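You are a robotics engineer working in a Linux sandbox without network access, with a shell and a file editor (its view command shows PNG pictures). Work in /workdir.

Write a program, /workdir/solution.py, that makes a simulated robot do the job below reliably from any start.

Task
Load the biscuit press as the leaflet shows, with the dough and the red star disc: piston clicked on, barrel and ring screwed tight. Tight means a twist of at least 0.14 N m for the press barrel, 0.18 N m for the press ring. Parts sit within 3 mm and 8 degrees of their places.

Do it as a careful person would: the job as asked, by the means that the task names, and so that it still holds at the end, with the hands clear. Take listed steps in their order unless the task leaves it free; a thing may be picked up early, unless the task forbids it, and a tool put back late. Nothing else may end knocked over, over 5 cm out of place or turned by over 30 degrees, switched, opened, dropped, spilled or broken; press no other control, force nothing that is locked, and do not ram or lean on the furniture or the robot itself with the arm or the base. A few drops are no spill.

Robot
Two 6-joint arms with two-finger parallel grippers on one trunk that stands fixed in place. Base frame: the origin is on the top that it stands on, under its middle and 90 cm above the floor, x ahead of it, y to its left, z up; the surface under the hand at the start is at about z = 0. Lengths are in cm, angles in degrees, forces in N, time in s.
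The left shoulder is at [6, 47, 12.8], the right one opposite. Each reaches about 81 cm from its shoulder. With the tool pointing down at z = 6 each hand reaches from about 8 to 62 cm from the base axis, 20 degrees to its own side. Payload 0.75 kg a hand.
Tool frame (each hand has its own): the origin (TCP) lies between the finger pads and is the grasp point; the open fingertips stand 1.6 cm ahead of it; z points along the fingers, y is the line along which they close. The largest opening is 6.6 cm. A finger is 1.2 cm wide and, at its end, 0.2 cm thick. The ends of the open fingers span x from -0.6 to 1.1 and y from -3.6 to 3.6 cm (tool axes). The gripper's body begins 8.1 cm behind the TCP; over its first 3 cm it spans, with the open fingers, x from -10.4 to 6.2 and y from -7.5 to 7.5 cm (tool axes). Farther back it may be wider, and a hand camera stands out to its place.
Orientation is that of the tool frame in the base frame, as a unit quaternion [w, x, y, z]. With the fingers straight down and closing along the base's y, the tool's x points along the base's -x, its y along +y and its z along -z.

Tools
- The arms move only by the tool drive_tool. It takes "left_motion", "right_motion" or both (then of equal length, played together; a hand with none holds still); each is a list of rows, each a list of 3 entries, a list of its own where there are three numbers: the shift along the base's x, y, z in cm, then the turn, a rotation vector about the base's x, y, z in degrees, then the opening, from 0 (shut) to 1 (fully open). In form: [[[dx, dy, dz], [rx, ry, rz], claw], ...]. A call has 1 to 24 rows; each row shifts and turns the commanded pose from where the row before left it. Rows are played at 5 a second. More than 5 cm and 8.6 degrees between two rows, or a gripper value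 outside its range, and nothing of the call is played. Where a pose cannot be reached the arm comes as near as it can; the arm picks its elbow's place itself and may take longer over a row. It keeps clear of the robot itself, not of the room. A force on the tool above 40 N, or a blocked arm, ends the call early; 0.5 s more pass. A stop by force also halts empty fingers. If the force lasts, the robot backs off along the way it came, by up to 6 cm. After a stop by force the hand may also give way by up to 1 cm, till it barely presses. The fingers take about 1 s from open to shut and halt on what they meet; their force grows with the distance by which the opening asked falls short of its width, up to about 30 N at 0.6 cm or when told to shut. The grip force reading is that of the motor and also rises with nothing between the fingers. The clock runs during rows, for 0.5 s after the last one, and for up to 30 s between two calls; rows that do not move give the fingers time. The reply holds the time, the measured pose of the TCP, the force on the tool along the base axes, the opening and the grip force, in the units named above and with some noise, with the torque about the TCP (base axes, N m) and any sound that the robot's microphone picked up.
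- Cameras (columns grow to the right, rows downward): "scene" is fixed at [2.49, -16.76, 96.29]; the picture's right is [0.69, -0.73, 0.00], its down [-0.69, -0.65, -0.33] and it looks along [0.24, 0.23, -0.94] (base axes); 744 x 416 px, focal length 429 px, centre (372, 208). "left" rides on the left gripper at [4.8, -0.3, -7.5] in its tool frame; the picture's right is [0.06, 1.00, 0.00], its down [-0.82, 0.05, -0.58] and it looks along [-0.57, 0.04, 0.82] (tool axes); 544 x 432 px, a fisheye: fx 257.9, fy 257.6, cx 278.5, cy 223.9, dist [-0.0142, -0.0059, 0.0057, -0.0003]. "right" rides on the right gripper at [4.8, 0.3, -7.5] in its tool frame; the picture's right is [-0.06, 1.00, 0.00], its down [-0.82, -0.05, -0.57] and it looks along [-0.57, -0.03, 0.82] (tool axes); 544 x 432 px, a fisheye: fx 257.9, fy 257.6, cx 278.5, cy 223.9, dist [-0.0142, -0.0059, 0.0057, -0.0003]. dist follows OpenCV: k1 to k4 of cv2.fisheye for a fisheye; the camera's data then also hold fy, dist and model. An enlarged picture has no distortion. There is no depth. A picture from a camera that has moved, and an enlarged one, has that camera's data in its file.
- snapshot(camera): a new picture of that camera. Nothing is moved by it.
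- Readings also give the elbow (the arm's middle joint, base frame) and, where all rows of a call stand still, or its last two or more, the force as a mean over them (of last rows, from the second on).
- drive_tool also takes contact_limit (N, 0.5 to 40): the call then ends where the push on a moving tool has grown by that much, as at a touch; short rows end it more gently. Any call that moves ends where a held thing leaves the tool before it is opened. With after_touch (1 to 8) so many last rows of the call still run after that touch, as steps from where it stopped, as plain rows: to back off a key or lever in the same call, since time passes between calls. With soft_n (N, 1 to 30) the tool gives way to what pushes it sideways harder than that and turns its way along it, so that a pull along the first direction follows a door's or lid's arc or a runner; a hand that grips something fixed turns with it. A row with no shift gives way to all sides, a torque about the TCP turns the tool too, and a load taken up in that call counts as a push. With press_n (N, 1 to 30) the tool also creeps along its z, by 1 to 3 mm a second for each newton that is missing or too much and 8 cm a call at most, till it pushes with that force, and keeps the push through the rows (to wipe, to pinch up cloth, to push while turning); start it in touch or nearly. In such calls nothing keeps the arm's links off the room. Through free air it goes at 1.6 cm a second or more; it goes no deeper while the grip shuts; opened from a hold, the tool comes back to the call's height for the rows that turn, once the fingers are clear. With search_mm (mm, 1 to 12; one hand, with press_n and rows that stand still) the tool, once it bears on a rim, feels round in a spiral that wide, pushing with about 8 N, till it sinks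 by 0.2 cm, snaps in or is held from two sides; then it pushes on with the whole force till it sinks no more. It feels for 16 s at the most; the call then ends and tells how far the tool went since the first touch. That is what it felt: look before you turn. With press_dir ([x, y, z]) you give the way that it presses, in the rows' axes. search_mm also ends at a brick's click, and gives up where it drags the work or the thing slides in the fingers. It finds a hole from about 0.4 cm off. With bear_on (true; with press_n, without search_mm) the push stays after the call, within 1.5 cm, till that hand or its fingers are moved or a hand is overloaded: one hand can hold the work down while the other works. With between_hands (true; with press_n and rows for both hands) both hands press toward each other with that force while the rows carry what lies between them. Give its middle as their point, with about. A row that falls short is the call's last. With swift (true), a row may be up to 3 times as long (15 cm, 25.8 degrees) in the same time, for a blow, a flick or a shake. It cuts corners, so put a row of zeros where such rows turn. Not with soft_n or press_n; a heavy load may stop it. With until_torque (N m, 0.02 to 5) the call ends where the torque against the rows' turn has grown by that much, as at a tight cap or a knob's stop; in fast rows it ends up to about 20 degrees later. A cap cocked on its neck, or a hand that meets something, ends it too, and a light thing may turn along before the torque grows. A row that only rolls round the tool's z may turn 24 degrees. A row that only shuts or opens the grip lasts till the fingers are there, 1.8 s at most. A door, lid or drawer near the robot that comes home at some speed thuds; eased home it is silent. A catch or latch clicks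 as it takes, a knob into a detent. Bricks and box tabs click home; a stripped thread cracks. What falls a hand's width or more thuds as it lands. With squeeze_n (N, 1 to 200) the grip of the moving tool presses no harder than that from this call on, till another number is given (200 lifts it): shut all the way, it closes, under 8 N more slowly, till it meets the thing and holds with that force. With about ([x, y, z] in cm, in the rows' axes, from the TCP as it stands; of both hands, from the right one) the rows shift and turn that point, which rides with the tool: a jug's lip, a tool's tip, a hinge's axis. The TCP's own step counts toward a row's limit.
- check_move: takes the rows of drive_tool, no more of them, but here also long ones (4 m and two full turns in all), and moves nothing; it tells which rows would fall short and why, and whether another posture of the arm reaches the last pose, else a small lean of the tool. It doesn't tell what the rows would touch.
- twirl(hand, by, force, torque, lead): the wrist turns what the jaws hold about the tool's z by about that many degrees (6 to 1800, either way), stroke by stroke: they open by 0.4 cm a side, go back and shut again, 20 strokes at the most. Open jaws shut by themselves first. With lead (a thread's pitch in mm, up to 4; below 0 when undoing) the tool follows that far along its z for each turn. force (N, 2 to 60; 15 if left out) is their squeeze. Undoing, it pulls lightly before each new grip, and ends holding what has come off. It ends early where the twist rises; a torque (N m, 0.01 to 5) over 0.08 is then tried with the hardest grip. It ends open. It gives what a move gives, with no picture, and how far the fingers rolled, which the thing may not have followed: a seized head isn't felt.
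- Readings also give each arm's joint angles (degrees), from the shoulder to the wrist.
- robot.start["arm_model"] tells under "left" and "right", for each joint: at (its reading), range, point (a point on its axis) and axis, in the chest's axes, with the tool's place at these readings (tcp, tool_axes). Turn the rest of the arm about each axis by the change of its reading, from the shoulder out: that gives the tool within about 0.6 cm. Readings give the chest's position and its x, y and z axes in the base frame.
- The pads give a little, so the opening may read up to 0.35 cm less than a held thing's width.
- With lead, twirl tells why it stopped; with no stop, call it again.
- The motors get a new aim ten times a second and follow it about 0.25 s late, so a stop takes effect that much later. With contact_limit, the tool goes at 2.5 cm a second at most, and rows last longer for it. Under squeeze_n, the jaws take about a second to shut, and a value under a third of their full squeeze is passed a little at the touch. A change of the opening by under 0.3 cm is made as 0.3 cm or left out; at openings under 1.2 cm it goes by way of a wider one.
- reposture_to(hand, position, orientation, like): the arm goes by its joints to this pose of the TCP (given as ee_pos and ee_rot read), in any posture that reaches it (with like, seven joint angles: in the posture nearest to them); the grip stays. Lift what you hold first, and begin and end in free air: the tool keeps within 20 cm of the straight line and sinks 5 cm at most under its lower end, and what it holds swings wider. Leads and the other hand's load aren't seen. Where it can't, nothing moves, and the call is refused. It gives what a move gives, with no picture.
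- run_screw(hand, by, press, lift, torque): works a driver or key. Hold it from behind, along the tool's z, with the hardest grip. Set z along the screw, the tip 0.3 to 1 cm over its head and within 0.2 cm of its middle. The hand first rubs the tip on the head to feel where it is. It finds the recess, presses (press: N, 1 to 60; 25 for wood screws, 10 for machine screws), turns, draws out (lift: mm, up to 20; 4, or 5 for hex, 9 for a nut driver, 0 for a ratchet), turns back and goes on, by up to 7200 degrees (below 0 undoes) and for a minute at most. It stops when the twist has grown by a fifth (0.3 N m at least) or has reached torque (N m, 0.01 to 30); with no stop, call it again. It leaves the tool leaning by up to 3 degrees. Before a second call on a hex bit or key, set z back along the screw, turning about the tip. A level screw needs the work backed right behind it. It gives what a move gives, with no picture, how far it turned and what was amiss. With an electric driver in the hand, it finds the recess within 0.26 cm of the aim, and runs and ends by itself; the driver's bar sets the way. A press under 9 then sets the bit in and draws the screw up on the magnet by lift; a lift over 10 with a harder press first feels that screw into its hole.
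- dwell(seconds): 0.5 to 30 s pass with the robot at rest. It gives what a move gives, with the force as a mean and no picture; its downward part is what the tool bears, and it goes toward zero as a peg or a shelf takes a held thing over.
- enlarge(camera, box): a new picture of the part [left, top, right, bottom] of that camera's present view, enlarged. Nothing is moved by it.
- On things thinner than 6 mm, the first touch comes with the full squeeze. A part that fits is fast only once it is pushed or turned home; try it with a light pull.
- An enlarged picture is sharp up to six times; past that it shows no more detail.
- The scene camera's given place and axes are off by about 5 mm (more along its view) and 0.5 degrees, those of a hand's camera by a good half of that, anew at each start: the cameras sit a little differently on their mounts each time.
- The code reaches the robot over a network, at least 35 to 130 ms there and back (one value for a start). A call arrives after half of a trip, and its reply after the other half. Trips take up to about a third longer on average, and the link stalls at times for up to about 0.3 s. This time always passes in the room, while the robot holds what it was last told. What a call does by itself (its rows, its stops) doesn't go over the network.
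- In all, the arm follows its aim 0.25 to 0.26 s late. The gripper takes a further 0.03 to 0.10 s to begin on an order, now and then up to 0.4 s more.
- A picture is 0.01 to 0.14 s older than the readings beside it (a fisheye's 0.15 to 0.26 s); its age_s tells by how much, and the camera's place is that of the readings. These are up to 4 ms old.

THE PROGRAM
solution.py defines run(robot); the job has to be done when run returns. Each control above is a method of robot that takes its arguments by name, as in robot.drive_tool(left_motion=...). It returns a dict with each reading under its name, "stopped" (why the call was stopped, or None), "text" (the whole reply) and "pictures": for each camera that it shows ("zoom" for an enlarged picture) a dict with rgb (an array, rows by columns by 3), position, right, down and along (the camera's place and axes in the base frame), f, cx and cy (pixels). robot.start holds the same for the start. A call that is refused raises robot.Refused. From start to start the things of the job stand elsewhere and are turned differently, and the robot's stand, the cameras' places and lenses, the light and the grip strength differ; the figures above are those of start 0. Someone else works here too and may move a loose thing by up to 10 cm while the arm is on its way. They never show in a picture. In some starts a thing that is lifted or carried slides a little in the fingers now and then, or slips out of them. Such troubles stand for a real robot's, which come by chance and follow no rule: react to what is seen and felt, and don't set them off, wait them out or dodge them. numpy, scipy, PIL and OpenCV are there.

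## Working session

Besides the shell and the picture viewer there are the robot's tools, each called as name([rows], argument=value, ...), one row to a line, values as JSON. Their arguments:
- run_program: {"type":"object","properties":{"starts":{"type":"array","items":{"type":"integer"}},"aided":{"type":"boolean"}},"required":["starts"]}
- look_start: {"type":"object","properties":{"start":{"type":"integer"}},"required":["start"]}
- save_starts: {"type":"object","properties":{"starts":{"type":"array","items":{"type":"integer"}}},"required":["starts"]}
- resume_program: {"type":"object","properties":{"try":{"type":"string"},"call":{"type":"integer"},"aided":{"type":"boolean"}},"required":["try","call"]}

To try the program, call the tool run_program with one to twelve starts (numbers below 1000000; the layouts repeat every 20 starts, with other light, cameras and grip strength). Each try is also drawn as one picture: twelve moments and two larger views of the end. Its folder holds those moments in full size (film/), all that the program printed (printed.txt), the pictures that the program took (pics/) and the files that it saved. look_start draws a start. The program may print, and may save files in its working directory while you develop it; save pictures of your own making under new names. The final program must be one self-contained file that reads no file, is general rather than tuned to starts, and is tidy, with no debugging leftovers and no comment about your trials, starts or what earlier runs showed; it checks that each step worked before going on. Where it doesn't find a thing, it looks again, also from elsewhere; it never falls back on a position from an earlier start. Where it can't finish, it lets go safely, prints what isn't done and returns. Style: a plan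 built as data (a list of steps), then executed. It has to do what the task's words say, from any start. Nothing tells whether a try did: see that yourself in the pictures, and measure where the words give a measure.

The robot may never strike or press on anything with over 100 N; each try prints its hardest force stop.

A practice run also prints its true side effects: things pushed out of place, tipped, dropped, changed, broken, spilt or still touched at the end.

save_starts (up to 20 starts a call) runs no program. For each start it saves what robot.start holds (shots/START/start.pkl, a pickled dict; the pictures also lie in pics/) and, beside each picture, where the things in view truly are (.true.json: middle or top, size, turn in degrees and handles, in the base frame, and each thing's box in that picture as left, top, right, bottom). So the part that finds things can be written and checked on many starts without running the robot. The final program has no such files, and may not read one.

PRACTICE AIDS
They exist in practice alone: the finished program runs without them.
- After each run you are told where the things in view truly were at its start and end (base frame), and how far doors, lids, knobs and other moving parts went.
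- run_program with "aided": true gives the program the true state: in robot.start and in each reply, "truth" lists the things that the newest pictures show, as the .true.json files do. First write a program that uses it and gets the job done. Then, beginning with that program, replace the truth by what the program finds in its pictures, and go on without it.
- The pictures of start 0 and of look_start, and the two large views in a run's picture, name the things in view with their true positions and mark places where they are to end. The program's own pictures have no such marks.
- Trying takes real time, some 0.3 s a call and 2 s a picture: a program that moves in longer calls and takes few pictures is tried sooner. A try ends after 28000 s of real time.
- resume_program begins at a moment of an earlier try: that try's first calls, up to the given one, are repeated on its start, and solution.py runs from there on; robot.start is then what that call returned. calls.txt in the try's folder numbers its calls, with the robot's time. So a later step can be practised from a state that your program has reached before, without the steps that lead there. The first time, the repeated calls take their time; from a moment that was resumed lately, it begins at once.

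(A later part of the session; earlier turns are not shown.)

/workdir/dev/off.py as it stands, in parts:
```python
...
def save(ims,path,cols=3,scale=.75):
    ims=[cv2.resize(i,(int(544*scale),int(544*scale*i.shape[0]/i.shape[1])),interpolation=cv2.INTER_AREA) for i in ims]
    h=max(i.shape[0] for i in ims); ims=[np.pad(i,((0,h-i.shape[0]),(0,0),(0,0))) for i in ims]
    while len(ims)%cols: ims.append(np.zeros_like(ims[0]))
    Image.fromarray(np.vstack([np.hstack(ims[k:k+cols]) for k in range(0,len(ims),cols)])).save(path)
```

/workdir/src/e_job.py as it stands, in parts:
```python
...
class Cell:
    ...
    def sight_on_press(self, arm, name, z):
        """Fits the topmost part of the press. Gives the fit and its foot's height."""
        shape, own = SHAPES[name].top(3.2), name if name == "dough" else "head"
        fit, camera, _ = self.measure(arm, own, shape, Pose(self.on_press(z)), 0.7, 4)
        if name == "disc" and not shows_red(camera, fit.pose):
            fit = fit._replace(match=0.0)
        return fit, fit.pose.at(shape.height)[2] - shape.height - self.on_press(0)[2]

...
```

```bash
cd /workdir && ls runs/060_start3055 | tail -50 | tr '\n' ' '; grep -n "STEP 10" runs/060_start3055/detail.txt; grep -n "sight_on_press" runs/060_start3055/detail.txt | tail; cat src/a_geometry.py | sed -n 1,275p
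```

```text
o252_confirm.jpg o253_shows_underside.jpg o254_confirm.jpg o255_shows_underside.jpg o256_confirm.jpg o257_shows_underside.jpg o258_confirm.jpg o259_shows_underside.jpg o260_confirm.jpg o261_shows_underside.jpg o262_confirm.jpg o263_shows_underside.jpg o264_confirm.jpg o265_shows_underside.jpg o266_confirm.jpg o267_shows_underside.jpg o268_confirm.jpg o269_shows_underside.jpg o270_confirm.jpg o271_shows_underside.jpg o272_confirm.jpg o273_shows_underside.jpg o274_confirm.jpg o275_shows_underside.jpg o276_confirm.jpg o277_shows_underside.jpg o278_confirm.jpg o279_shows_underside.jpg o280_confirm.jpg o281_shows_underside.jpg o282_confirm.jpg o283_shows_underside.jpg o284_confirm.jpg o285_shows_underside.jpg o286_confirm.jpg o287_shows_underside.jpg o288_confirm.jpg o289_shows_underside.jpg o290_confirm.jpg o291_shows_underside.jpg o292_confirm.jpg o293_shows_underside.jpg o294_confirm.jpg o295_shows_underside.jpg o296_confirm.jpg o297_shows_underside.jpg o298_confirm.jpg pics printed.txt solution.py 937:STEP 10_0 put_on ring call 730 t 766.6
1051:STEP 10_1 put_on ring call 824 t 857.3
1263:STEP 10_2 put_on ring call 1000 t 1305.4
855:   [85] sight_on_press mid [30.36 -8.43 18.48] moved [-0.22 -0.17  0.29] tilt [ 8.12 11.25] match 0.60 seen 1.00
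856:   sight_on_press disc -> 17.68 match 0.60 tilt 14.0
928:   [95] sight_on_press mid [30.53 -8.32 17.98] moved [-0.06 -0.09 -0.22] tilt [-2.85 -1.74] match 0.57 seen 1.00
929:   sight_on_press disc -> 17.18 match 0.57 tilt 3.3
1039:   [102] sight_on_press mid [30.4  -7.72 19.07] moved [-0.36  0.26  0.13] tilt [-0.29  1.84] match 0.22 seen 1.00
1040:   sight_on_press ring -> 17.83 match 0.22 tilt 1.9
1057:   [104] sight_on_press mid [30.21 -7.76 18.91] moved [-0.32  0.62 -0.05] tilt [-5.13 -1.11] match 0.26 seen 1.00
1058:   sight_on_press ring -> 17.65 match 0.26 tilt 5.3
1268:   [206] sight_on_press mid [30.21 -7.77 18.85] moved [-0.17  0.78 -0.11] tilt [-5.57 -3.07] match 0.26 seen 1.00
1269:   sight_on_press ring -> 17.59 match 0.26 tilt 6.4
from collections import namedtuple
from contextlib import suppress
from itertools import product

import cv2
import numpy as np
from scipy.ndimage import gaussian_filter1d, maximum_filter
from scipy.spatial.transform import Rotation

# Lengths are in cm, angles in degrees, forces in N and twists in N m.

UP = np.array([0.0, 0.0, 1.0])
TOOL_DOWN = np.diag([-1.0, 1.0, -1.0])


class Trouble(Exception):
    """A step did not come out as it should."""


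# ---------------------------------------------------------------- geometry

def unit(v):
    return v / np.maximum(np.linalg.norm(v, axis=-1, keepdims=True), 1e-12)


def length(v):
    return float(np.linalg.norm(v))


def turn(vector):
    return cv2.Rodrigues(np.radians(vector))[0]


def turn_vector(matrix):
    return Rotation.from_matrix(matrix).as_rotvec(degrees=True)


def swing(a, b):
    """The shortest turn that takes direction a to direction b, as a vector."""
    normal = np.cross(a, b)
    return unit(normal) * np.degrees(np.arctan2(length(normal), a @ b))


def wrap(angle):
    return (angle + 180.0) % 360.0 - 180.0


def heading(v):
    return float(np.degrees(np.arctan2(v[1], v[0])))


def circle(radius, z, count):
    a = np.arange(count) * 2 * np.pi / count
    return np.c_[radius * np.cos(a), radius * np.sin(a), np.full(count, z)]


class Pose:
    """A position p and a rotation matrix R."""

    def __init__(self, p, R=None):
        self.p = np.array(p, float)
        self.R = np.eye(3) if R is None else R

    @property
    def axis(self):
        return self.R[:, 2]

    def __mul__(self, other):
        return Pose(self.p + self.R @ other.p, self.R @ other.R)

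    def inverse(self):
        return Pose(-self.R.T @ self.p, self.R.T)

    def outward(self, points):
        return self.p + points @ self.R.T

    def inward(self, points):
        return (points - self.p) @ self.R

    def at(self, height):
        return self.p + height * self.axis

    def shifted(self, shift):
        return Pose(self.p + shift, self.R)

    def raised(self, height):
        return Pose(self.p + height * UP, self.R)

    def turned(self, vector, pivot):
        R = turn(vector)
        return Pose(pivot + R @ (self.p - pivot), R @ self.R)

    def twist_to(self, other):
        return np.r_[other.p - self.p, turn_vector(other.R @ self.R.T)]


def tilt_of(pose):
    return length(swing(pose.axis, UP))


def lies(pose):
    return tilt_of(pose) > 45


def free_turn(pose):
    """About how far a part may be turned from a pose that it is thought to have."""
    return 8.0 if lies(pose) else 3.0


def hand_rotation(yaw, lean=0.0):
    """Fingers down, turned by yaw; lean tips the hand's body towards its camera's side."""
    return turn(yaw * UP) @ TOOL_DOWN @ turn([0.0, -lean, 0.0])


# ------------------------------------------------------------------ shapes

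class Round:
    """A turned part, with z along its axis from its foot.

    solids: (inner radius, outer radius, z from, z to); rings: sharp edges (radius, z);
    walls: cylinders (radius, z from, z to) whose silhouettes show.
    """

    def __init__(self, solids, rings, walls):
        self.solids, self.rings, self.walls = solids, rings, walls
        self.height = max(s[3] for s in solids)
        self.radius = max(s[1] for s in solids)
        self.middle = float(np.mean([z for _, z in rings]))
        self.corners = np.vstack([circle(r, z, 12) for r, z in rings])

    def under(self, other, z, centred):
        """This part with another one set on it at height z. That one's edges count only if it is centred."""
        return Round(self.solids + [(a, b, lo + z, hi + z) for a, b, lo, hi in other.solids],
                     self.rings + [(r, h + z) for r, h in other.rings if centred],
                     self.walls + [(r, lo + z, hi + z) for r, lo, hi in other.walls if centred])

    def top(self, depth):
        """The same part, with only the edges down to that depth."""
        z = self.height - depth
        return Round(self.solids, [(r, h) for r, h in self.rings if h > z],
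                     [(r, max(lo, z), hi) for r, lo, hi in self.walls if hi > z])

    def distance(self, points):
        """How near the points (in the part's frame) come to it."""
        r, z = np.hypot(points[:, 0], points[:, 1]), points[:, 2]
        return min(np.maximum(r - outer, np.maximum(lo - z, z - hi)).min() for _, outer, lo, hi in self.solids)

    def outline(self, eye, spacing):
        """Points on the edges that may show from eye, and the edges' directions there."""
        distance, bearing = np.hypot(eye[0], eye[1]), np.arctan2(eye[1], eye[0])
        points, tangents = [], []
        for r, z in self.rings:
            n = int(np.clip(2 * np.pi * r / spacing, 10, 140))
            a = bearing + (np.arange(n) + 0.5) * 2 * np.pi / n
            points.append(np.c_[r * np.cos(a), r * np.sin(a), np.full(n, z)])
            tangents.append(np.c_[-np.sin(a), np.cos(a), np.zeros(n)])
        for r, lo, hi in self.walls:
            if distance > 1.05 * r:
                n = int(np.clip((hi - lo) * distance / length(eye - lo * UP) / spacing, 1, 60))
                z = lo + (np.arange(n) + 0.5) * (hi - lo) / n
                for a in bearing + np.array([1, -1]) * np.arccos(r / distance):
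                    points.append(np.c_[np.full(n, r * np.cos(a)), np.full(n, r * np.sin(a)), z])
                    tangents.append(np.tile(UP, (n, 1)))
        points, tangents = np.vstack(points), np.vstack(tangents)
        shown = ~self.hides(points, eye)
        return points[shown], tangents[shown]

    def hides(self, points, eye, margin=-0.012):
        """Which points the part hides from eye (all in the part's frame)."""
        d = eye - points
        dz = np.where(np.abs(d[:, 2]) < 1e-6, 1e-6, d[:, 2])
        a = (d[:, :2] ** 2).sum(1) + 1e-12
        b = (points[:, :2] * d[:, :2]).sum(1)
        c = (points[:, :2] ** 2).sum(1)
        hidden = np.zeros(len(points), bool)
        for inner, outer, z0, z1 in self.solids:
            t0, t1 = (z0 - margin - points[:, 2]) / dz, (z1 + margin - points[:, 2]) / dz
            lo, hi = np.maximum(np.minimum(t0, t1), 0), np.minimum(np.maximum(t0, t1), 1)
            nearest, first, last = (a * t * t + 2 * b * t + c for t in (np.clip(-b / a, lo, hi), lo, hi))
            through = np.maximum(first, last) > ((inner - margin) ** 2 if inner else -1)
            hidden |= (lo < hi) & (nearest < (outer + margin) ** 2) & through
        return hidden


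class Squashed:
    """A soft part as it is in a grip: narrower along its y, and a little longer."""

    def __init__(self, shape, share):
        self.shape, self.scale = shape, np.array([1.0, share, 1.015])
        self.middle, self.corners = shape.middle, shape.corners

    def outline(self, eye, spacing):
        points, tangents = self.shape.outline(eye / self.scale, spacing)
        return points * self.scale, unit(tangents * self.scale)

    def hides(self, points, eye, margin):
        return self.shape.hides(points / self.scale, eye / self.scale, margin)


class Fingers:
    """The two wedge-shaped fingers at an opening, in the tool frame."""

    TIP, NEAR, FAR, THICK = 1.59, 0.83, -0.17, 0.16
    NEAR_SLOPE, FAR_SLOPE, OUTER_SLOPE, INNER_SLOPE = 0.19, 0.36, 0.46, 0.10
    middle = TIP

    def __init__(self, opening):
        self.half = opening / 2 - 0.01
        self.corners = np.array([[x, side * (self.half + y), z] for side in (1, -1)
                                 for x, y, z in ((self.NEAR, 0, self.TIP), (1.4, 1.2, -1.4), (-1.2, 0.3, -1.4))])

    def outline(self, eye, spacing):
        points, tangents = [], []
        for side in (1, -1):
            edges = [((self.NEAR, self.half + self.THICK), (self.NEAR_SLOPE, self.OUTER_SLOPE, -1), 3.0),
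                     ((self.FAR, self.half), (-self.FAR_SLOPE, self.INNER_SLOPE, -1), 3.0),
                     ((self.FAR, self.half), (1, 0, 0), self.NEAR - self.FAR - 0.1)]
            for corner, way, span in edges:
                mirror = np.array([1, side, 1])
                s = np.arange(0.1, span, spacing)[:, None]
                points.append((np.r_[corner, self.TIP] + s * np.array(way)) * mirror)
                tangents.append(np.tile(unit(np.array(way) * mirror), (len(s), 1)))
        return np.vstack(points), np.vstack(tangents)

    def hides(self, points, eye, margin=0.05):
        hidden = np.zeros(len(points), bool)
        for side in (1, -1):
            normals = np.array([[0, 0, 1], [0, 0, -1], [1, 0, self.NEAR_SLOPE], [-1, 0, self.FAR_SLOPE],
                                [0, side, self.OUTER_SLOPE], [0, -side, -self.INNER_SLOPE]])
            limits = np.array([0, self.TIP + 6.5, self.NEAR, -self.FAR, self.half + self.THICK, -self.half])
            room = limits + margin - (points - self.TIP * UP) @ normals.T
            rate = (eye - points) @ normals.T
            t = room / np.where(np.abs(rate) < 1e-9, 1e-9, rate)
            hidden |= np.where(rate < 0, t, 0).max(1).clip(0) < np.where(rate >= 0, t, 1).min(1).clip(None, 1)
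        return hidden


def hand_points():
    """Points that fill the open hand, in the tool frame."""
    boxes = [(-2.5, 2.5, 7.5, -9.3, -6.5), (2.5, 6.3, 1.5, -9.3, -6.3), (-11, -3, 2.5, -13, -8.1), (-4, 4, 4, -22, -9)]
    boxes += [(-0.6 - 0.36 * d, 1.1 + 0.2 * d, 3.5 + 0.46 * d, 1.6 - d, 1.6 - d) for d in range(8)]
    spans = [[np.linspace(a, b, int((b - a) / 1.6 + 1.99)) for a, b in ((x0, x1), (-y, y), (z0, z1))]
             for x0, x1, y, z0, z1 in boxes]
    return np.vstack([np.stack(np.meshgrid(*span), -1).reshape(-1, 3) for span in spans])


HAND = hand_points()
MAST = Round([(0, 5.0, 0, 4), (0, 2.5, 0, 90)], [(2.5, 90)], [])
SHAPES = {
    "head": Round([(0, 4.3, 0, 1.4), (0, 0.9, 1.4, 3.7), (0, 2.7, 3.7, 5.9), (0, 2.6, 5.8, 6.0),
                   (0, 2.14, 5.9, 7.05), (0, 1.99, 7.0, 7.2), (0, 0.8, 7.1, 7.38), (0, 0.4, 7.3, 8.6),
                   (0, 0.3, 8.5, 8.7)],
                  [(2.7, 3.7), (2.7, 5.9), (2.6, 6.01), (2.14, 7.05), (1.985, 7.21), (0.8, 7.39),
                   (0.4, 8.6), (0.3, 8.7)],
                  [(2.695, 3.7, 5.9), (2.14, 6.1, 7.05), (0.4, 7.4, 8.6)]),
    "piston": Round([(0, 2.1, 0, 1.66), (0, 1.3, 1.6, 1.8)], [(2.1, 0.01), (2.1, 1.66)], [(2.1, 0, 1.66)]),
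    "barrel": Round([(2.2, 2.5, 0, 11.9), (2.26, 2.5, 11.8, 12)],
                    [(2.5, 0), (2.5, 2.0), (2.5, 3.4), (2.5, 12), (2.2, 11.9), (2.26, 12)], [(2.5, 0, 12)]),
    "dough": Round([(0, 2.0, 0.3, 7.5), (0, 1.7, 0, 7.8)],
                   [(2.0, 0.3), (2.0, 7.5), (1.7, 7.8)], [(2.0, 0.3, 7.5)]),
    "disc": Round([(0, 2.48, 0.6, 1.0), (0, 2.1, 0, 0.7)], [(2.48, 1.0), (2.48, 0.6)], [(2.48, 0.6, 1.0)]),
    "ring": Round([(2.55, 2.9, 0, 1.8), (1.8, 2.9, 1.4, 1.8)],
                  [(2.9, 0.02), (2.9, 1.8), (1.805, 1.8), (1.805, 1.4)], [(2.9, 0, 1.8)]),
}
# The flat parts upside down. The first ring of each is an edge that the upright part does not show.
UPTURNED = {
    "piston": Round([(0.44, 2.1, 0.14, 1.8), (0, 1.3, 0, 0.2)], [(0.44, 1.8), (2.1, 0.15), (2.1, 1.8)],
                    [(2.1, 0.14, 1.8)]),
    "disc": Round([(0, 2.48, 0, 0.4), (0, 2.13, 0.3, 0.85), (0, 1.97, 0.8, 1.0)],
                  [(2.13, 0.85), (1.97, 1.0), (2.13, 0.41), (2.48, 0.4), (2.48, 0.01)], [(2.48, 0, 0.4)]),
    "ring": Round([(2.56, 2.9, 0, 1.7), (2.65, 2.9, 1.6, 1.8), (1.8, 2.9, 0, 0.4)],
                  [(2.65, 1.8), (2.9, 0.02), (2.9, 1.8), (1.805, 0.01), (1.805, 0.4)], [(2.9, 0, 1.8)]),
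}
```

```bash
cd /workdir && cat src/b_vision.py src/b_zdetect.py
```

```text
# ------------------------------------------------------------------ vision

class Camera:
    """A lens (pinhole or fisheye) at a pose."""

    def __init__(self, picture, pose=None):
        u, _, v = np.linalg.svd(np.column_stack([picture["right"], picture["down"], picture["along"]]))
        self.pose = pose or Pose(picture["position"], u @ v)
        self.f = np.array([picture["f"], picture.get("fy", picture["f"])])
        self.centre = np.array([picture["cx"], picture["cy"]]) - 0.5
        self.dist = picture["dist"] if picture.get("model") == "fisheye" else None
        self.rgb = picture["rgb"]
        self.size = np.array(self.rgb.shape[1::-1])
        self.tones = np.sqrt(self.rgb * np.float32(255))

    def pixels(self, points):
        q = self.pose.inward(points)
        if self.dist is None:
            return q[..., :2] / np.maximum(q[..., 2:], 1e-3) * self.f + self.centre
        r = np.maximum(np.hypot(q[..., 0], q[..., 1]), 1e-9)
        angle = np.arctan2(r, q[..., 2])
        bent = angle * np.polyval(np.r_[self.dist[::-1], 1.0], angle ** 2)
        return q[..., :2] * (bent / r)[..., None] * self.f + self.centre

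    def inside(self, pixels, border=3):
        ok = ((pixels > border) & (pixels < self.size - 1 - border)).all(-1)
        if self.dist is not None:
            ok &= np.linalg.norm(pixels - self.centre, axis=-1) < 1.03 * self.f[0]
        return ok

    def sample(self, image, pixels):
        x, y = (np.float32(pixels[..., k]) for k in (0, 1))
        return cv2.remap(image, x, y, cv2.INTER_LINEAR, borderMode=cv2.BORDER_REPLICATE)


# match: how well the edges that should show do show; seen: their share of all the edges that face the camera.
Fit = namedtuple("Fit", "pose match seen covariance")
GOOD_MATCH, CLEAR_MATCH = 0.45, 0.65


def shown_edges(camera, shape, pose, blockers, gap):
    """Edge points of a shape that show in the picture, their pixels and the edge normals there."""
    eye = camera.pose.p
    spacing = gap * length(pose.at(shape.middle) - eye) / camera.f[0]
    points, tangents = shape.outline(pose.inward(eye), spacing)
    points, tangents = pose.outward(points), tangents @ pose.R.T
    shown = camera.inside(camera.pixels(points))
    for other, place in blockers:
        shown &= ~other.hides(place.inward(points), place.inward(eye), 0.04)
    pixels = camera.pixels(points[shown])
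    along = unit(camera.pixels(points[shown] + 1e-3 * tangents[shown]) - pixels)
    return points[shown], pixels, along[:, ::-1] * [1, -1], shown.sum() / max(len(shown), 1)


def edge_peaks(camera, pixels, normals, reach):
    """The colour steps across each edge point: their offsets in pixels and their weights."""
    s = np.arange(-reach - 3, reach + 3.01, 0.5)
    along = normals[:, ::-1] * [-1, 1]
    profile = sum(camera.sample(camera.tones, (pixels + k * along)[:, None] + s[:, None] * normals[:, None])
                  for k in (-1.5, 0, 1.5)) / 3
    slope = 2 * np.linalg.norm(gaussian_filter1d(profile, 1.6, axis=1, order=1), axis=2)
    before, here, after = slope[:, :-2], slope[:, 1:-1], slope[:, 2:]
    strength = np.where((here > before) & (here >= after) & (np.abs(s[1:-1]) < reach), here, 0)
    offset = s[1:-1] + 0.25 * (before - after) / np.minimum(before - 2 * here + after, -1e-6)
    best = np.argsort(-strength, axis=1)[:, :6]
    strength = np.take_along_axis(strength, best, 1)
    return np.where(strength > 0, np.take_along_axis(offset, best, 1), 0), strength ** 2 / (strength ** 2 + 25)


def fit_edges(camera, shape, guess, spread, blockers=(), widths=(8, 5, 3, 1.5, 1, 1)):
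    """Moves a shape from its guessed pose till its edges lie on the picture's.

    spread: how far it may be off in its three shifts and three turns.
    """
    stiffness = np.diag(np.asarray(spread, float) ** -2)
    pose, total = guess, np.zeros(6)
    for width in widths:
        points, pixels, normals, seen = shown_edges(camera, shape, pose, blockers, max(5, width))
        if len(points) < 12:
            return Fit(guess, 0.0, 0.0, np.linalg.inv(stiffness))
        pivot = pose.at(shape.middle)
        moves = list(np.eye(3)) + [np.radians(np.cross(e, points - pivot)) for e in np.eye(3)]
        rates = np.stack([((camera.pixels(points + 1e-3 * m) - pixels) * normals).sum(1) * 1e3 for m in moves], 1)
        offsets, weights = edge_peaks(camera, pixels, normals, int(2.5 * width + 2))
        step = np.zeros(6)
        for _ in range(8):
            errors = offsets - (rates @ step)[:, None]
            votes = weights * np.exp(-0.5 * (errors / width) ** 2)
            support = votes.sum(1)
            trust = support / (support + 0.3) / (2 * width) ** 2
            information = rates.T @ (rates * trust[:, None]) + stiffness
            pull = rates.T @ (trust * (votes * errors).sum(1) / (support + 1e-9))
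            step += np.linalg.solve(information, pull - stiffness @ (total + step))
        total += step
        pose = pose.turned(step[3:], pivot).shifted(step[:3])
    return Fit(pose, float(votes.max(1).mean()) * min(1.0, 4 * seen), seen, np.linalg.inv(information))


def edge_tensor(tones):
    gy, gx = np.gradient(cv2.GaussianBlur(tones, (0, 0), 0.8), axis=(0, 1))
    return np.stack([(gx * gx).sum(2), (gx * gy).sum(2), (gy * gy).sum(2)], -1)


def edge_agreement(tensor, normals):
    """Near 1 where the picture has a clear edge across these normals, near 0 elsewhere."""
    nx, ny = normals[..., 0], normals[..., 1]
    across = tensor[..., 0] * nx * nx + 2 * tensor[..., 1] * nx * ny + tensor[..., 2] * ny * ny
    return (across / (tensor[..., 0] + tensor[..., 2] + 16)) ** 2


def likely_shifts(camera, shape, guess, blockers, reach, count):
    """Shifts across the view, within reach, at which the shape's edges meet many of the picture's."""
    scale = length(guess.at(shape.middle) - camera.pose.p) / camera.f[0]
    coarse = max(1.0, 0.1 / scale)
    _, pixels, normals, _ = shown_edges(camera, shape, guess, blockers, 2 * coarse)
    if len(pixels) < 12:
        return [np.zeros(3)]
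    tensor = edge_tensor(cv2.resize(camera.tones, None, fx=1 / coarse, fy=1 / coarse, interpolation=cv2.INTER_AREA))
    n = int(reach / scale / coarse) + 1
    tensor = np.pad(tensor, ((n + 1, n + 1), (n + 1, n + 1), (0, 0)))
    score = sum(edge_agreement(tensor[v:v + 2 * n + 1, u:u + 2 * n + 1], normal)
                for (u, v), normal in zip(np.round((pixels + 0.5) / coarse + 0.5).astype(int), normals))
    score = cv2.GaussianBlur(score, (0, 0), 0.8)
    rows, columns = np.nonzero(score == maximum_filter(score, 5))
    order = np.argsort(-score[rows, columns])[:count]
    anchor = guess.at(shape.middle)
    rates = np.stack([(camera.pixels(anchor + 1e-3 * e) - camera.pixels(anchor)) * 1e3 for e in np.eye(3)], 1)
    return [np.linalg.pinv(rates) @ (np.array([columns[k] - n, rows[k] - n]) * coarse) for k in order]


def find_shape(camera, shape, guesses, reach, spread, blockers=(), enough=CLEAR_MATCH):
    """The best fit of a shape within reach of guessed poses. The first is favoured, and may be good enough alone."""
    best = []
    for guess in guesses:
        starts = [np.zeros(3)] + likely_shifts(camera, shape, guess, blockers, reach, 2)
        fits = [fit_edges(camera, shape, guess.shifted(s), spread, blockers, widths)
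                for s in starts for widths in ((12, 8, 5, 3, 1.5, 1, 1), (4, 3, 2, 1, 1))]
        best.append(max(fits, key=lambda fit: fit.match * min(1.0, 0.7 + fit.seen)))
        if best[0].match > enough:
            break
    return max(best, key=lambda fit: fit.match * min(1.0, 0.7 + fit.seen) + 0.05 * (fit is best[0]))


# Colours by their lowest and highest brightness, green and blue; all against the table's grey and the last two
# against red.
COLOURS = {
    "red": ([0.6, 0.0, 0.0], [9.0, 0.62, 0.62]),
    "tan": ([0.6, 0.75, 0.48], [9.0, 1.02, 0.89]),
    "pale": ([0.85, 0.88, 0.88], [9.0, 1.2, 1.35]),
    "dark": ([0.0, 0.0, 0.0], [0.82, 9.0, 9.0]),
}
# Where each part shows its colours: (colour, radius, z).
PAINTS = {
    "head": [("dark", 3.6, 1.4), ("pale", 1.4, 7.2)],
    "piston": [("pale", 0.3, 1.8), ("pale", 1.4, 1.8)],
    "barrel": [("dark", 1.2, 12.0), ("pale", 2.38, 12.0)],
    "dough": [("tan", 1.0, 7.8), ("tan", 2.0, 6.0)],
    "disc": [("red", 2.0, 1.0)],
    "ring": [("dark", 2.35, 1.8)],
}
# The same for parts that have fallen on their side.
SIDE_PAINTS = {
    "piston": [("pale", 2.1, 0.9)],
    "barrel": [("red", 2.5, 2.7)],
    "dough": [("tan", 2.0, 1.2), ("tan", 2.0, 6.6)],
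    "ring": [("dark", 2.9, 0.9)],
}
TABLE = np.array([[x, y, 0.0] for x in range(6, 54, 4) for y in range(-44, 45, 4)])


def shows_red(camera, disc):
    """Tells whether a disc at that pose is red. The other discs, and the barrel's mouth, have the same outline."""
    pixels = camera.pixels(disc.outward(circle(1.7, 1.0, 16)))
    red, green, blue = np.median(camera.sample(camera.rgb, pixels[None])[0], axis=0)
    return red - green > 0.2 * red + abs(green - blue)


class Survey:
    """A wide picture of the table, made ready for seeking parts in it."""

    STEPS = np.array([[x, y, 0.0] for x in np.arange(-2, 2, 0.2) for y in np.arange(-2, 2, 0.2)])
    STRIDES = np.array([[x, y, 0.0] for x in np.arange(-1.7, 2, 0.67) for y in np.arange(-1.7, 2, 0.67)])

    def __init__(self, camera, blockers):
        self.camera, self.blockers = camera, blockers
        rgb = np.float32(camera.rgb)
        pixels = camera.pixels(TABLE)
        self.in_view = TABLE[camera.inside(pixels)]
        table = camera.sample(rgb, pixels[camera.inside(pixels)][None])[0]
        level = table.max(1)
        rgb /= np.median(table[(np.ptp(table, axis=1) < 0.3 * level) & (level > 0.4 * np.percentile(level, 80))], 0)
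        features = np.dstack([rgb.max(2), rgb[..., 1:] / (rgb[..., :1] + 1e-3)])
        self.colours = {name: np.float32(((features >= low) & (features <= high)).all(2))
                        for name, (low, high) in COLOURS.items()}
        self.tensor = edge_tensor(camera.tones)

    def painted(self, shape, paints, pose, shifts):
        """How well the part's colours show, at each of these shifts from a pose."""
        score = np.ones(len(shifts))
        for colour, radius, z in paints:
            points = circle(radius, z, 16)
            points = pose.outward(points[~shape.hides(points, pose.inward(self.camera.pose.p))])
            if len(points):
                pixels = self.camera.pixels(points + shifts[:, None])
                score *= np.minimum(1.0, 0.1 + 1.3 * self.camera.sample(self.colours[colour], pixels).mean(1))
        return score

    def candidates(self, shape, paints, poses):
        """The two likeliest sightings of a part near any of these poses: (the pose seen, the height assumed)."""
        peaks = []
        for pose in poses:
            if self.painted(shape, paints, pose, self.STRIDES).max() < 0.15:
                continue
            upper = shape if lies(pose) else shape.top(5.1)
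            points, _, normals, seen = shown_edges(self.camera, upper, pose, self.blockers, 4)
            if seen > 0.5:
                pixels = self.camera.pixels(points + self.STEPS[:, None])
                score = edge_agreement(self.camera.sample(self.tensor, pixels), normals).mean(1)
                score *= self.painted(shape, paints, pose, self.STEPS)
                peaks.append((score.max(), pose.shifted(self.STEPS[score.argmax()])))
        found = []
        for _, guess in sorted(peaks, key=lambda peak: -peak[0])[:8]:
            spread = [0.5, 0.5, 0.3] + [free_turn(guess)] * 3
            fit = fit_edges(self.camera, shape, guess, spread, self.blockers, (3, 2, 1, 1))
            found.append((fit.match * self.painted(shape, paints, fit.pose, np.zeros((1, 3)))[0], fit.pose, guess.p[2]))
        return [candidate[1:] for candidate in sorted(found, key=lambda c: -c[0])[:2] if candidate[0] > 0.4]
```

```bash
cd /workdir && cat mont.py | head -30; python3 - <<'E'
from PIL import Image
import glob
fs=['runs/060_start3055/o102_sight_on_press.jpg','runs/060_start3055/o104_sight_on_press.jpg']+sorted(glob.glob('runs/060_start3040/o*sight_on_press.jpg'))[-8:-6]
print(fs)
ims=[Image.open(f).resize((480,480)) for f in fs]
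W=Image.new('RGB',(480*len(ims),480))
for i,im in enumerate(ims): W.paste(im,(480*i,0))
W.save('/tmp/m.png')
E
sed -n 1000,1062p runs/060_start3055/detail.txt | cut -c1-200
```

```text
import sys
from PIL import Image, ImageDraw
def mont(files,out,cols=2,scale=1.0):
    ims=[Image.open(f).convert('RGB') for f in files]
    ims=[i.resize((int(i.width*scale),int(i.height*scale)),Image.LANCZOS) if scale!=1 else i for i in ims]
    w=max(i.width for i in ims);h=max(i.height for i in ims)
    W=Image.new('RGB',(w*min(cols,len(ims)),h*((len(ims)+cols-1)//cols)))
    d=ImageDraw.Draw(W)
    for k,i in enumerate(ims):
        W.paste(i,((k%cols)*w,(k//cols)*h)); d.text(((k%cols)*w+3,(k//cols)*h+3),files[k][-28:],fill=(0,255,0))
    W.save(out)
if __name__=='__main__':
    mont(sys.argv[4:],sys.argv[1],int(sys.argv[2]),float(sys.argv[3]))
['runs/060_start3055/o102_sight_on_press.jpg', 'runs/060_start3055/o104_sight_on_press.jpg', 'runs/060_start3040/o074_sight_on_press.jpg', 'runs/060_start3040/o081_sight_on_press.jpg']
      788 lower.descend l n1 t827 [30.73 -7.17 21.13] lean [-14.05  31.57] roll -0 N 4.1 T 0.31 w 5.70 g 33 foot [30.95 -7.65 18.57]
      789 lower.descend l n1 t828 [30.68 -7.08 21.14] lean [-13.92  31.26] roll 0 N 6.7 T 0.16 w 5.70 g 32 foot [30.9  -7.53 18.57]
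      790 lower.descend l n1 t828 [30.7  -7.13 21.14] lean [-14.03  31.25] roll 0 N 9.2 T 0.13 w 5.70 g 33 foot [30.93 -7.59 18.57]
   descend -> 0.13
   descend -> 1.18
      791 enter.ease_off l n1 t829 [30.7  -7.12 21.15] lean [-14.07  31.22] roll 0 N 5.5 T 0.17 w 5.70 g 32 foot [30.93 -7.58 18.58]
      792 enter.ease_off l n1 t830 [30.68 -7.05 21.15] lean [-13.93  30.72] roll 0 N 4.9 T 0.19 w 5.70 g 33 foot [30.9  -7.47 18.57]
      793 enter.ease_off l n1 t831 [30.69 -7.06 21.16] lean [-13.88  30.53] roll 1 N 5.9 T 0.08 w 5.70 g 33 foot [30.92 -7.47 18.58]
      794 enter.ease_off l n1 t832 [30.72 -7.12 21.17] lean [-13.97  30.7 ] roll 1 N 3.8 T 0.03 w 5.70 g 32 foot [30.95 -7.54 18.6 ]
      795 enter.ease_off l n1 t833 [30.74 -7.27 21.15] lean [-13.72  31.26] roll 1 N 2.5 T -0.04 w 5.70 g 33 foot [30.96 -7.72 18.58]
      796 enter.ease_off l n1 t833 [30.75 -7.29 21.15] lean [-13.64  31.4 ] roll 1 N -1.1 T -0.02 w 5.70 g 33 foot [30.97 -7.75 18.58]
      797 lower.descend l n1 t834 [30.73 -7.24 21.15] lean [-14.36  31.55] roll -1 N 1.3 T 0.15 w 5.70 g 32 foot [30.97 -7.72 18.58]
      798 lower.descend l n1 t835 [30.71 -7.2  21.13] lean [-14.14  31.87] roll -1 N 0.9 T 0.07 w 5.70 g 33 foot [30.93 -7.69 18.57]
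      799 lower.descend l n1 t836 [30.7  -7.17 21.12] lean [-14.2   31.79] roll -1 N 3.1 T 0.11 w 5.70 g 33 foot [30.93 -7.66 18.56]
      800 lower.descend l n1 t837 [30.66 -7.02 21.11] lean [-13.79  31.36] roll 0 N 5.1 T 0.18 w 5.70 g 33 foot [30.87 -7.48 18.54]
      801 lower.descend l n2 t838 [30.79 -7.2  21.12] lean [-13.85  31.37] roll 0 N 12.2 T 0.10 w 5.70 g 33 foot [31.01 -7.66 18.56]
   descend -> 1.17
      802 enter.ease_off l n1 t839 [30.8  -7.22 21.12] lean [-13.95  31.2 ] roll 0 N 7.9 T 0.09 w 5.70 g 33 foot [31.03 -7.67 18.55]
      803 enter.ease_off l n2 t840 [30.8  -7.22 21.13] lean [-13.9   31.07] roll 0 N 4.9 T 0.08 w 5.70 g 33 foot [31.03 -7.66 18.56]
      804 enter.ease_off l n1 t840 [30.82 -7.21 21.13] lean [-13.88  30.95] roll 0 N 3.8 T 0.03 w 5.70 g 33 foot [31.04 -7.65 18.56]
      805 enter.ease_off l n1 t841 [30.82 -7.22 21.14] lean [-13.8   31.08] roll 0 N 2.8 T -0.09 w 5.70 g 33 foot [31.03 -7.66 18.56]
      806 enter.ease_off l n1 t842 [30.91 -7.09 21.15] lean [-13.88  30.85] roll 0 N 2.5 T -0.05 w 5.70 g 33 foot [31.12 -7.52 18.58]
      807 enter.ease_off l n1 t843 [31.   -7.28 21.15] lean [-13.91  31.46] roll 1 N -0.7 T -0.03 w 5.70 g 33 foot [31.22 -7.74 18.58]
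      808 lower.descend l n2 t844 [31.01 -7.27 21.13] lean [-14.    31.85] roll 0 N -0.2 T 0.04 w 5.70 g 33 foot [31.23 -7.76 18.56]
      809 lower.descend l n2 t845 [30.92 -7.15 21.12] lean [-14.41  31.67] roll -0 N -0.4 T 0.08 w 5.70 g 33 foot [31.15 -7.64 18.56]
      810 lower.descend l n1 t846 [30.83 -7.03 21.09] lean [-14.25  31.38] roll -0 N 2.4 T 0.01 w 5.70 g 33 foot [31.06 -7.5  18.53]
      811 lower.descend l n1 t847 [30.82 -7.03 21.1 ] lean [-14.15  31.46] roll -0 N 5.1 T 0.03 w 5.70 g 32 foot [31.05 -7.5  18.54]
      812 lower.descend l n1 t848 [30.82 -7.09 21.11] lean [-13.9  31.4] roll 1 N 8.3 T -0.06 w 5.70 g 33 foot [31.04 -7.55 18.54]
   descend -> 1.15
      813 enter.ease_off l n1 t848 [30.82 -7.17 21.11] lean [-13.68  31.34] roll 1 N 6.8 T 0.01 w 5.70 g 33 foot [31.03 -7.62 18.54]
      814 enter.ease_off l n2 t849 [30.8  -7.17 21.11] lean [-13.73  31.32] roll 1 N 3.6 T 0.08 w 5.70 g 32 foot [31.01 -7.63 18.54]
      815 enter.ease_off l n1 t850 [30.76 -7.1  21.14] lean [-13.79  31.08] roll 1 N 3.4 T 0.08 w 5.70 g 33 foot [30.98 -7.54 18.57]
      816 enter.ease_off l n1 t851 [30.75 -7.1  21.15] lean [-13.82  31.  ] roll 0 N 2.1 T 0.07 w 5.70 g 33 foot [30.97 -7.54 18.57]
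      817 enter.ease_off l n1 t852 [30.64 -7.2  21.15] lean [-13.72  31.27] roll 1 N 1.1 T -0.03 w 5.70 g 33 foot [30.86 -7.65 18.58]
      818 let_go.set_opening l n3 t853 [30.57 -7.25 21.07] lean [-13.76  31.24] roll 1 N -0.7 T 0.05 w 6.60 g 0 foot [30.79 -7.7  18.5 ]
      819 let_go.rise l n2 t854 [30.55 -7.2  21.03] lean [-13.64  31.19] roll 1 N -1.6 T 0.01 w 6.60 g 0
      820 let_go.rise l n2 t855 [30.57 -7.15 21.42] lean [-13.64  31.06] roll 0 N -2.2 T 0.05 w 6.60 g 0
      821 let_go.rise l n2 t856 [30.62 -7.23 22.39] lean [-13.82  31.22] roll 0 N 0.3 T 0.04 w 6.60 g 0
      822 let_go.rise l n2 t857 [30.52 -7.29 23.05] lean [-13.85  31.36] roll 0 N 1.1 T 0.03 w 6.60 g 0
   [102] sight_on_press mid [30.4  -7.72 19.07] moved [-0.36  0.26  0.13] tilt [-0.29  1.84] match 0.22 seen 1.00
   sight_on_press ring -> 17.83 match 0.22 tilt 1.9
   sits ring False None
TROUBLE put_on ring the ring does not sit right call 823
  File "solution.py", line 1507, in put_on | raise Trouble(f"the {name} does not sit right")

   TRUTH  piston [30.1, -8.9, 8.4] yaw 111.0 tilt 0 [7.5, 9.3]
   TRUTH  ring [29.6, -8.1, 18.6] yaw -139.0 tilt 37 [15.8, 21.3]
   TRUTH  barrel [30.1, -8.9, 12.0] yaw 45.0 tilt 0 [6.0, 18.0]
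   TRUTH  head [30.1, -8.9, 4.4] yaw 46.0 tilt 0 [0.0, 8.7]
   TRUTH  disc [30.0, -8.8, 17.9] yaw -80.0 tilt 0 [17.4, 18.4]
   TRUTH  dough [29.9, -8.9, 13.2] yaw -68.0 tilt 0 [9.3, 17.1]
STEP 10_1 put_on ring call 824 t 857.3
      825 go.move l n19 t862 [23.36 37.02 27.16] lean [0.16 0.08] roll -2 N -9.2 T -0.00 w 6.60 g 0
      826 go.move l n2 t863 [23.75 37.12 26.19] lean [-0.46 -0.13] roll -2 N 3.2 T -0.01 w 6.60 g 0
      827 go.move r n14 t867 [30.52 -8.26 22.83] lean [1.74 0.44] roll -2 N 3.0 T -0.09 w 6.57 g 0
      828 go.move r n2 t868 [30.64 -7.96 23.06] lean [0.42 0.48] roll -2 N 4.2 T -0.01 w 6.57 g 0
   [103] sight mid [30.53 -8.38  9.58] moved [-0.22 -0.4  -0.69] tilt [-1.87 -3.08] match 0.77 seen 1.00
   [104] sight_on_press mid [30.21 -7.76 18.91] moved [-0.32  0.62 -0.05] tilt [-5.13 -1.11] match 0.26 seen 1.00
   sight_on_press ring -> 17.65 match 0.26 tilt 5.3
   sits ring False None
      831 go.move r n4 t870 [26.79 -8.35 26.37] lean [-4.99 -8.06] roll 2 N -6.3 T 0.03 w 6.57 g 0
      832 go.move r n2 t871 [26.62 -8.87 26.9 ] lean [-5.57 -8.43] roll 3 N -5.8 T -0.00 w 6.57 g 0
   candidates ('dark', 2.35, 1.8) 202 0.4s [([39.4, 1.9, 0.3], [-0.0, -0.0, 1.0]), ([39.7, 2.0, 0.2], [0.0, -0.01, 1.0])]
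```

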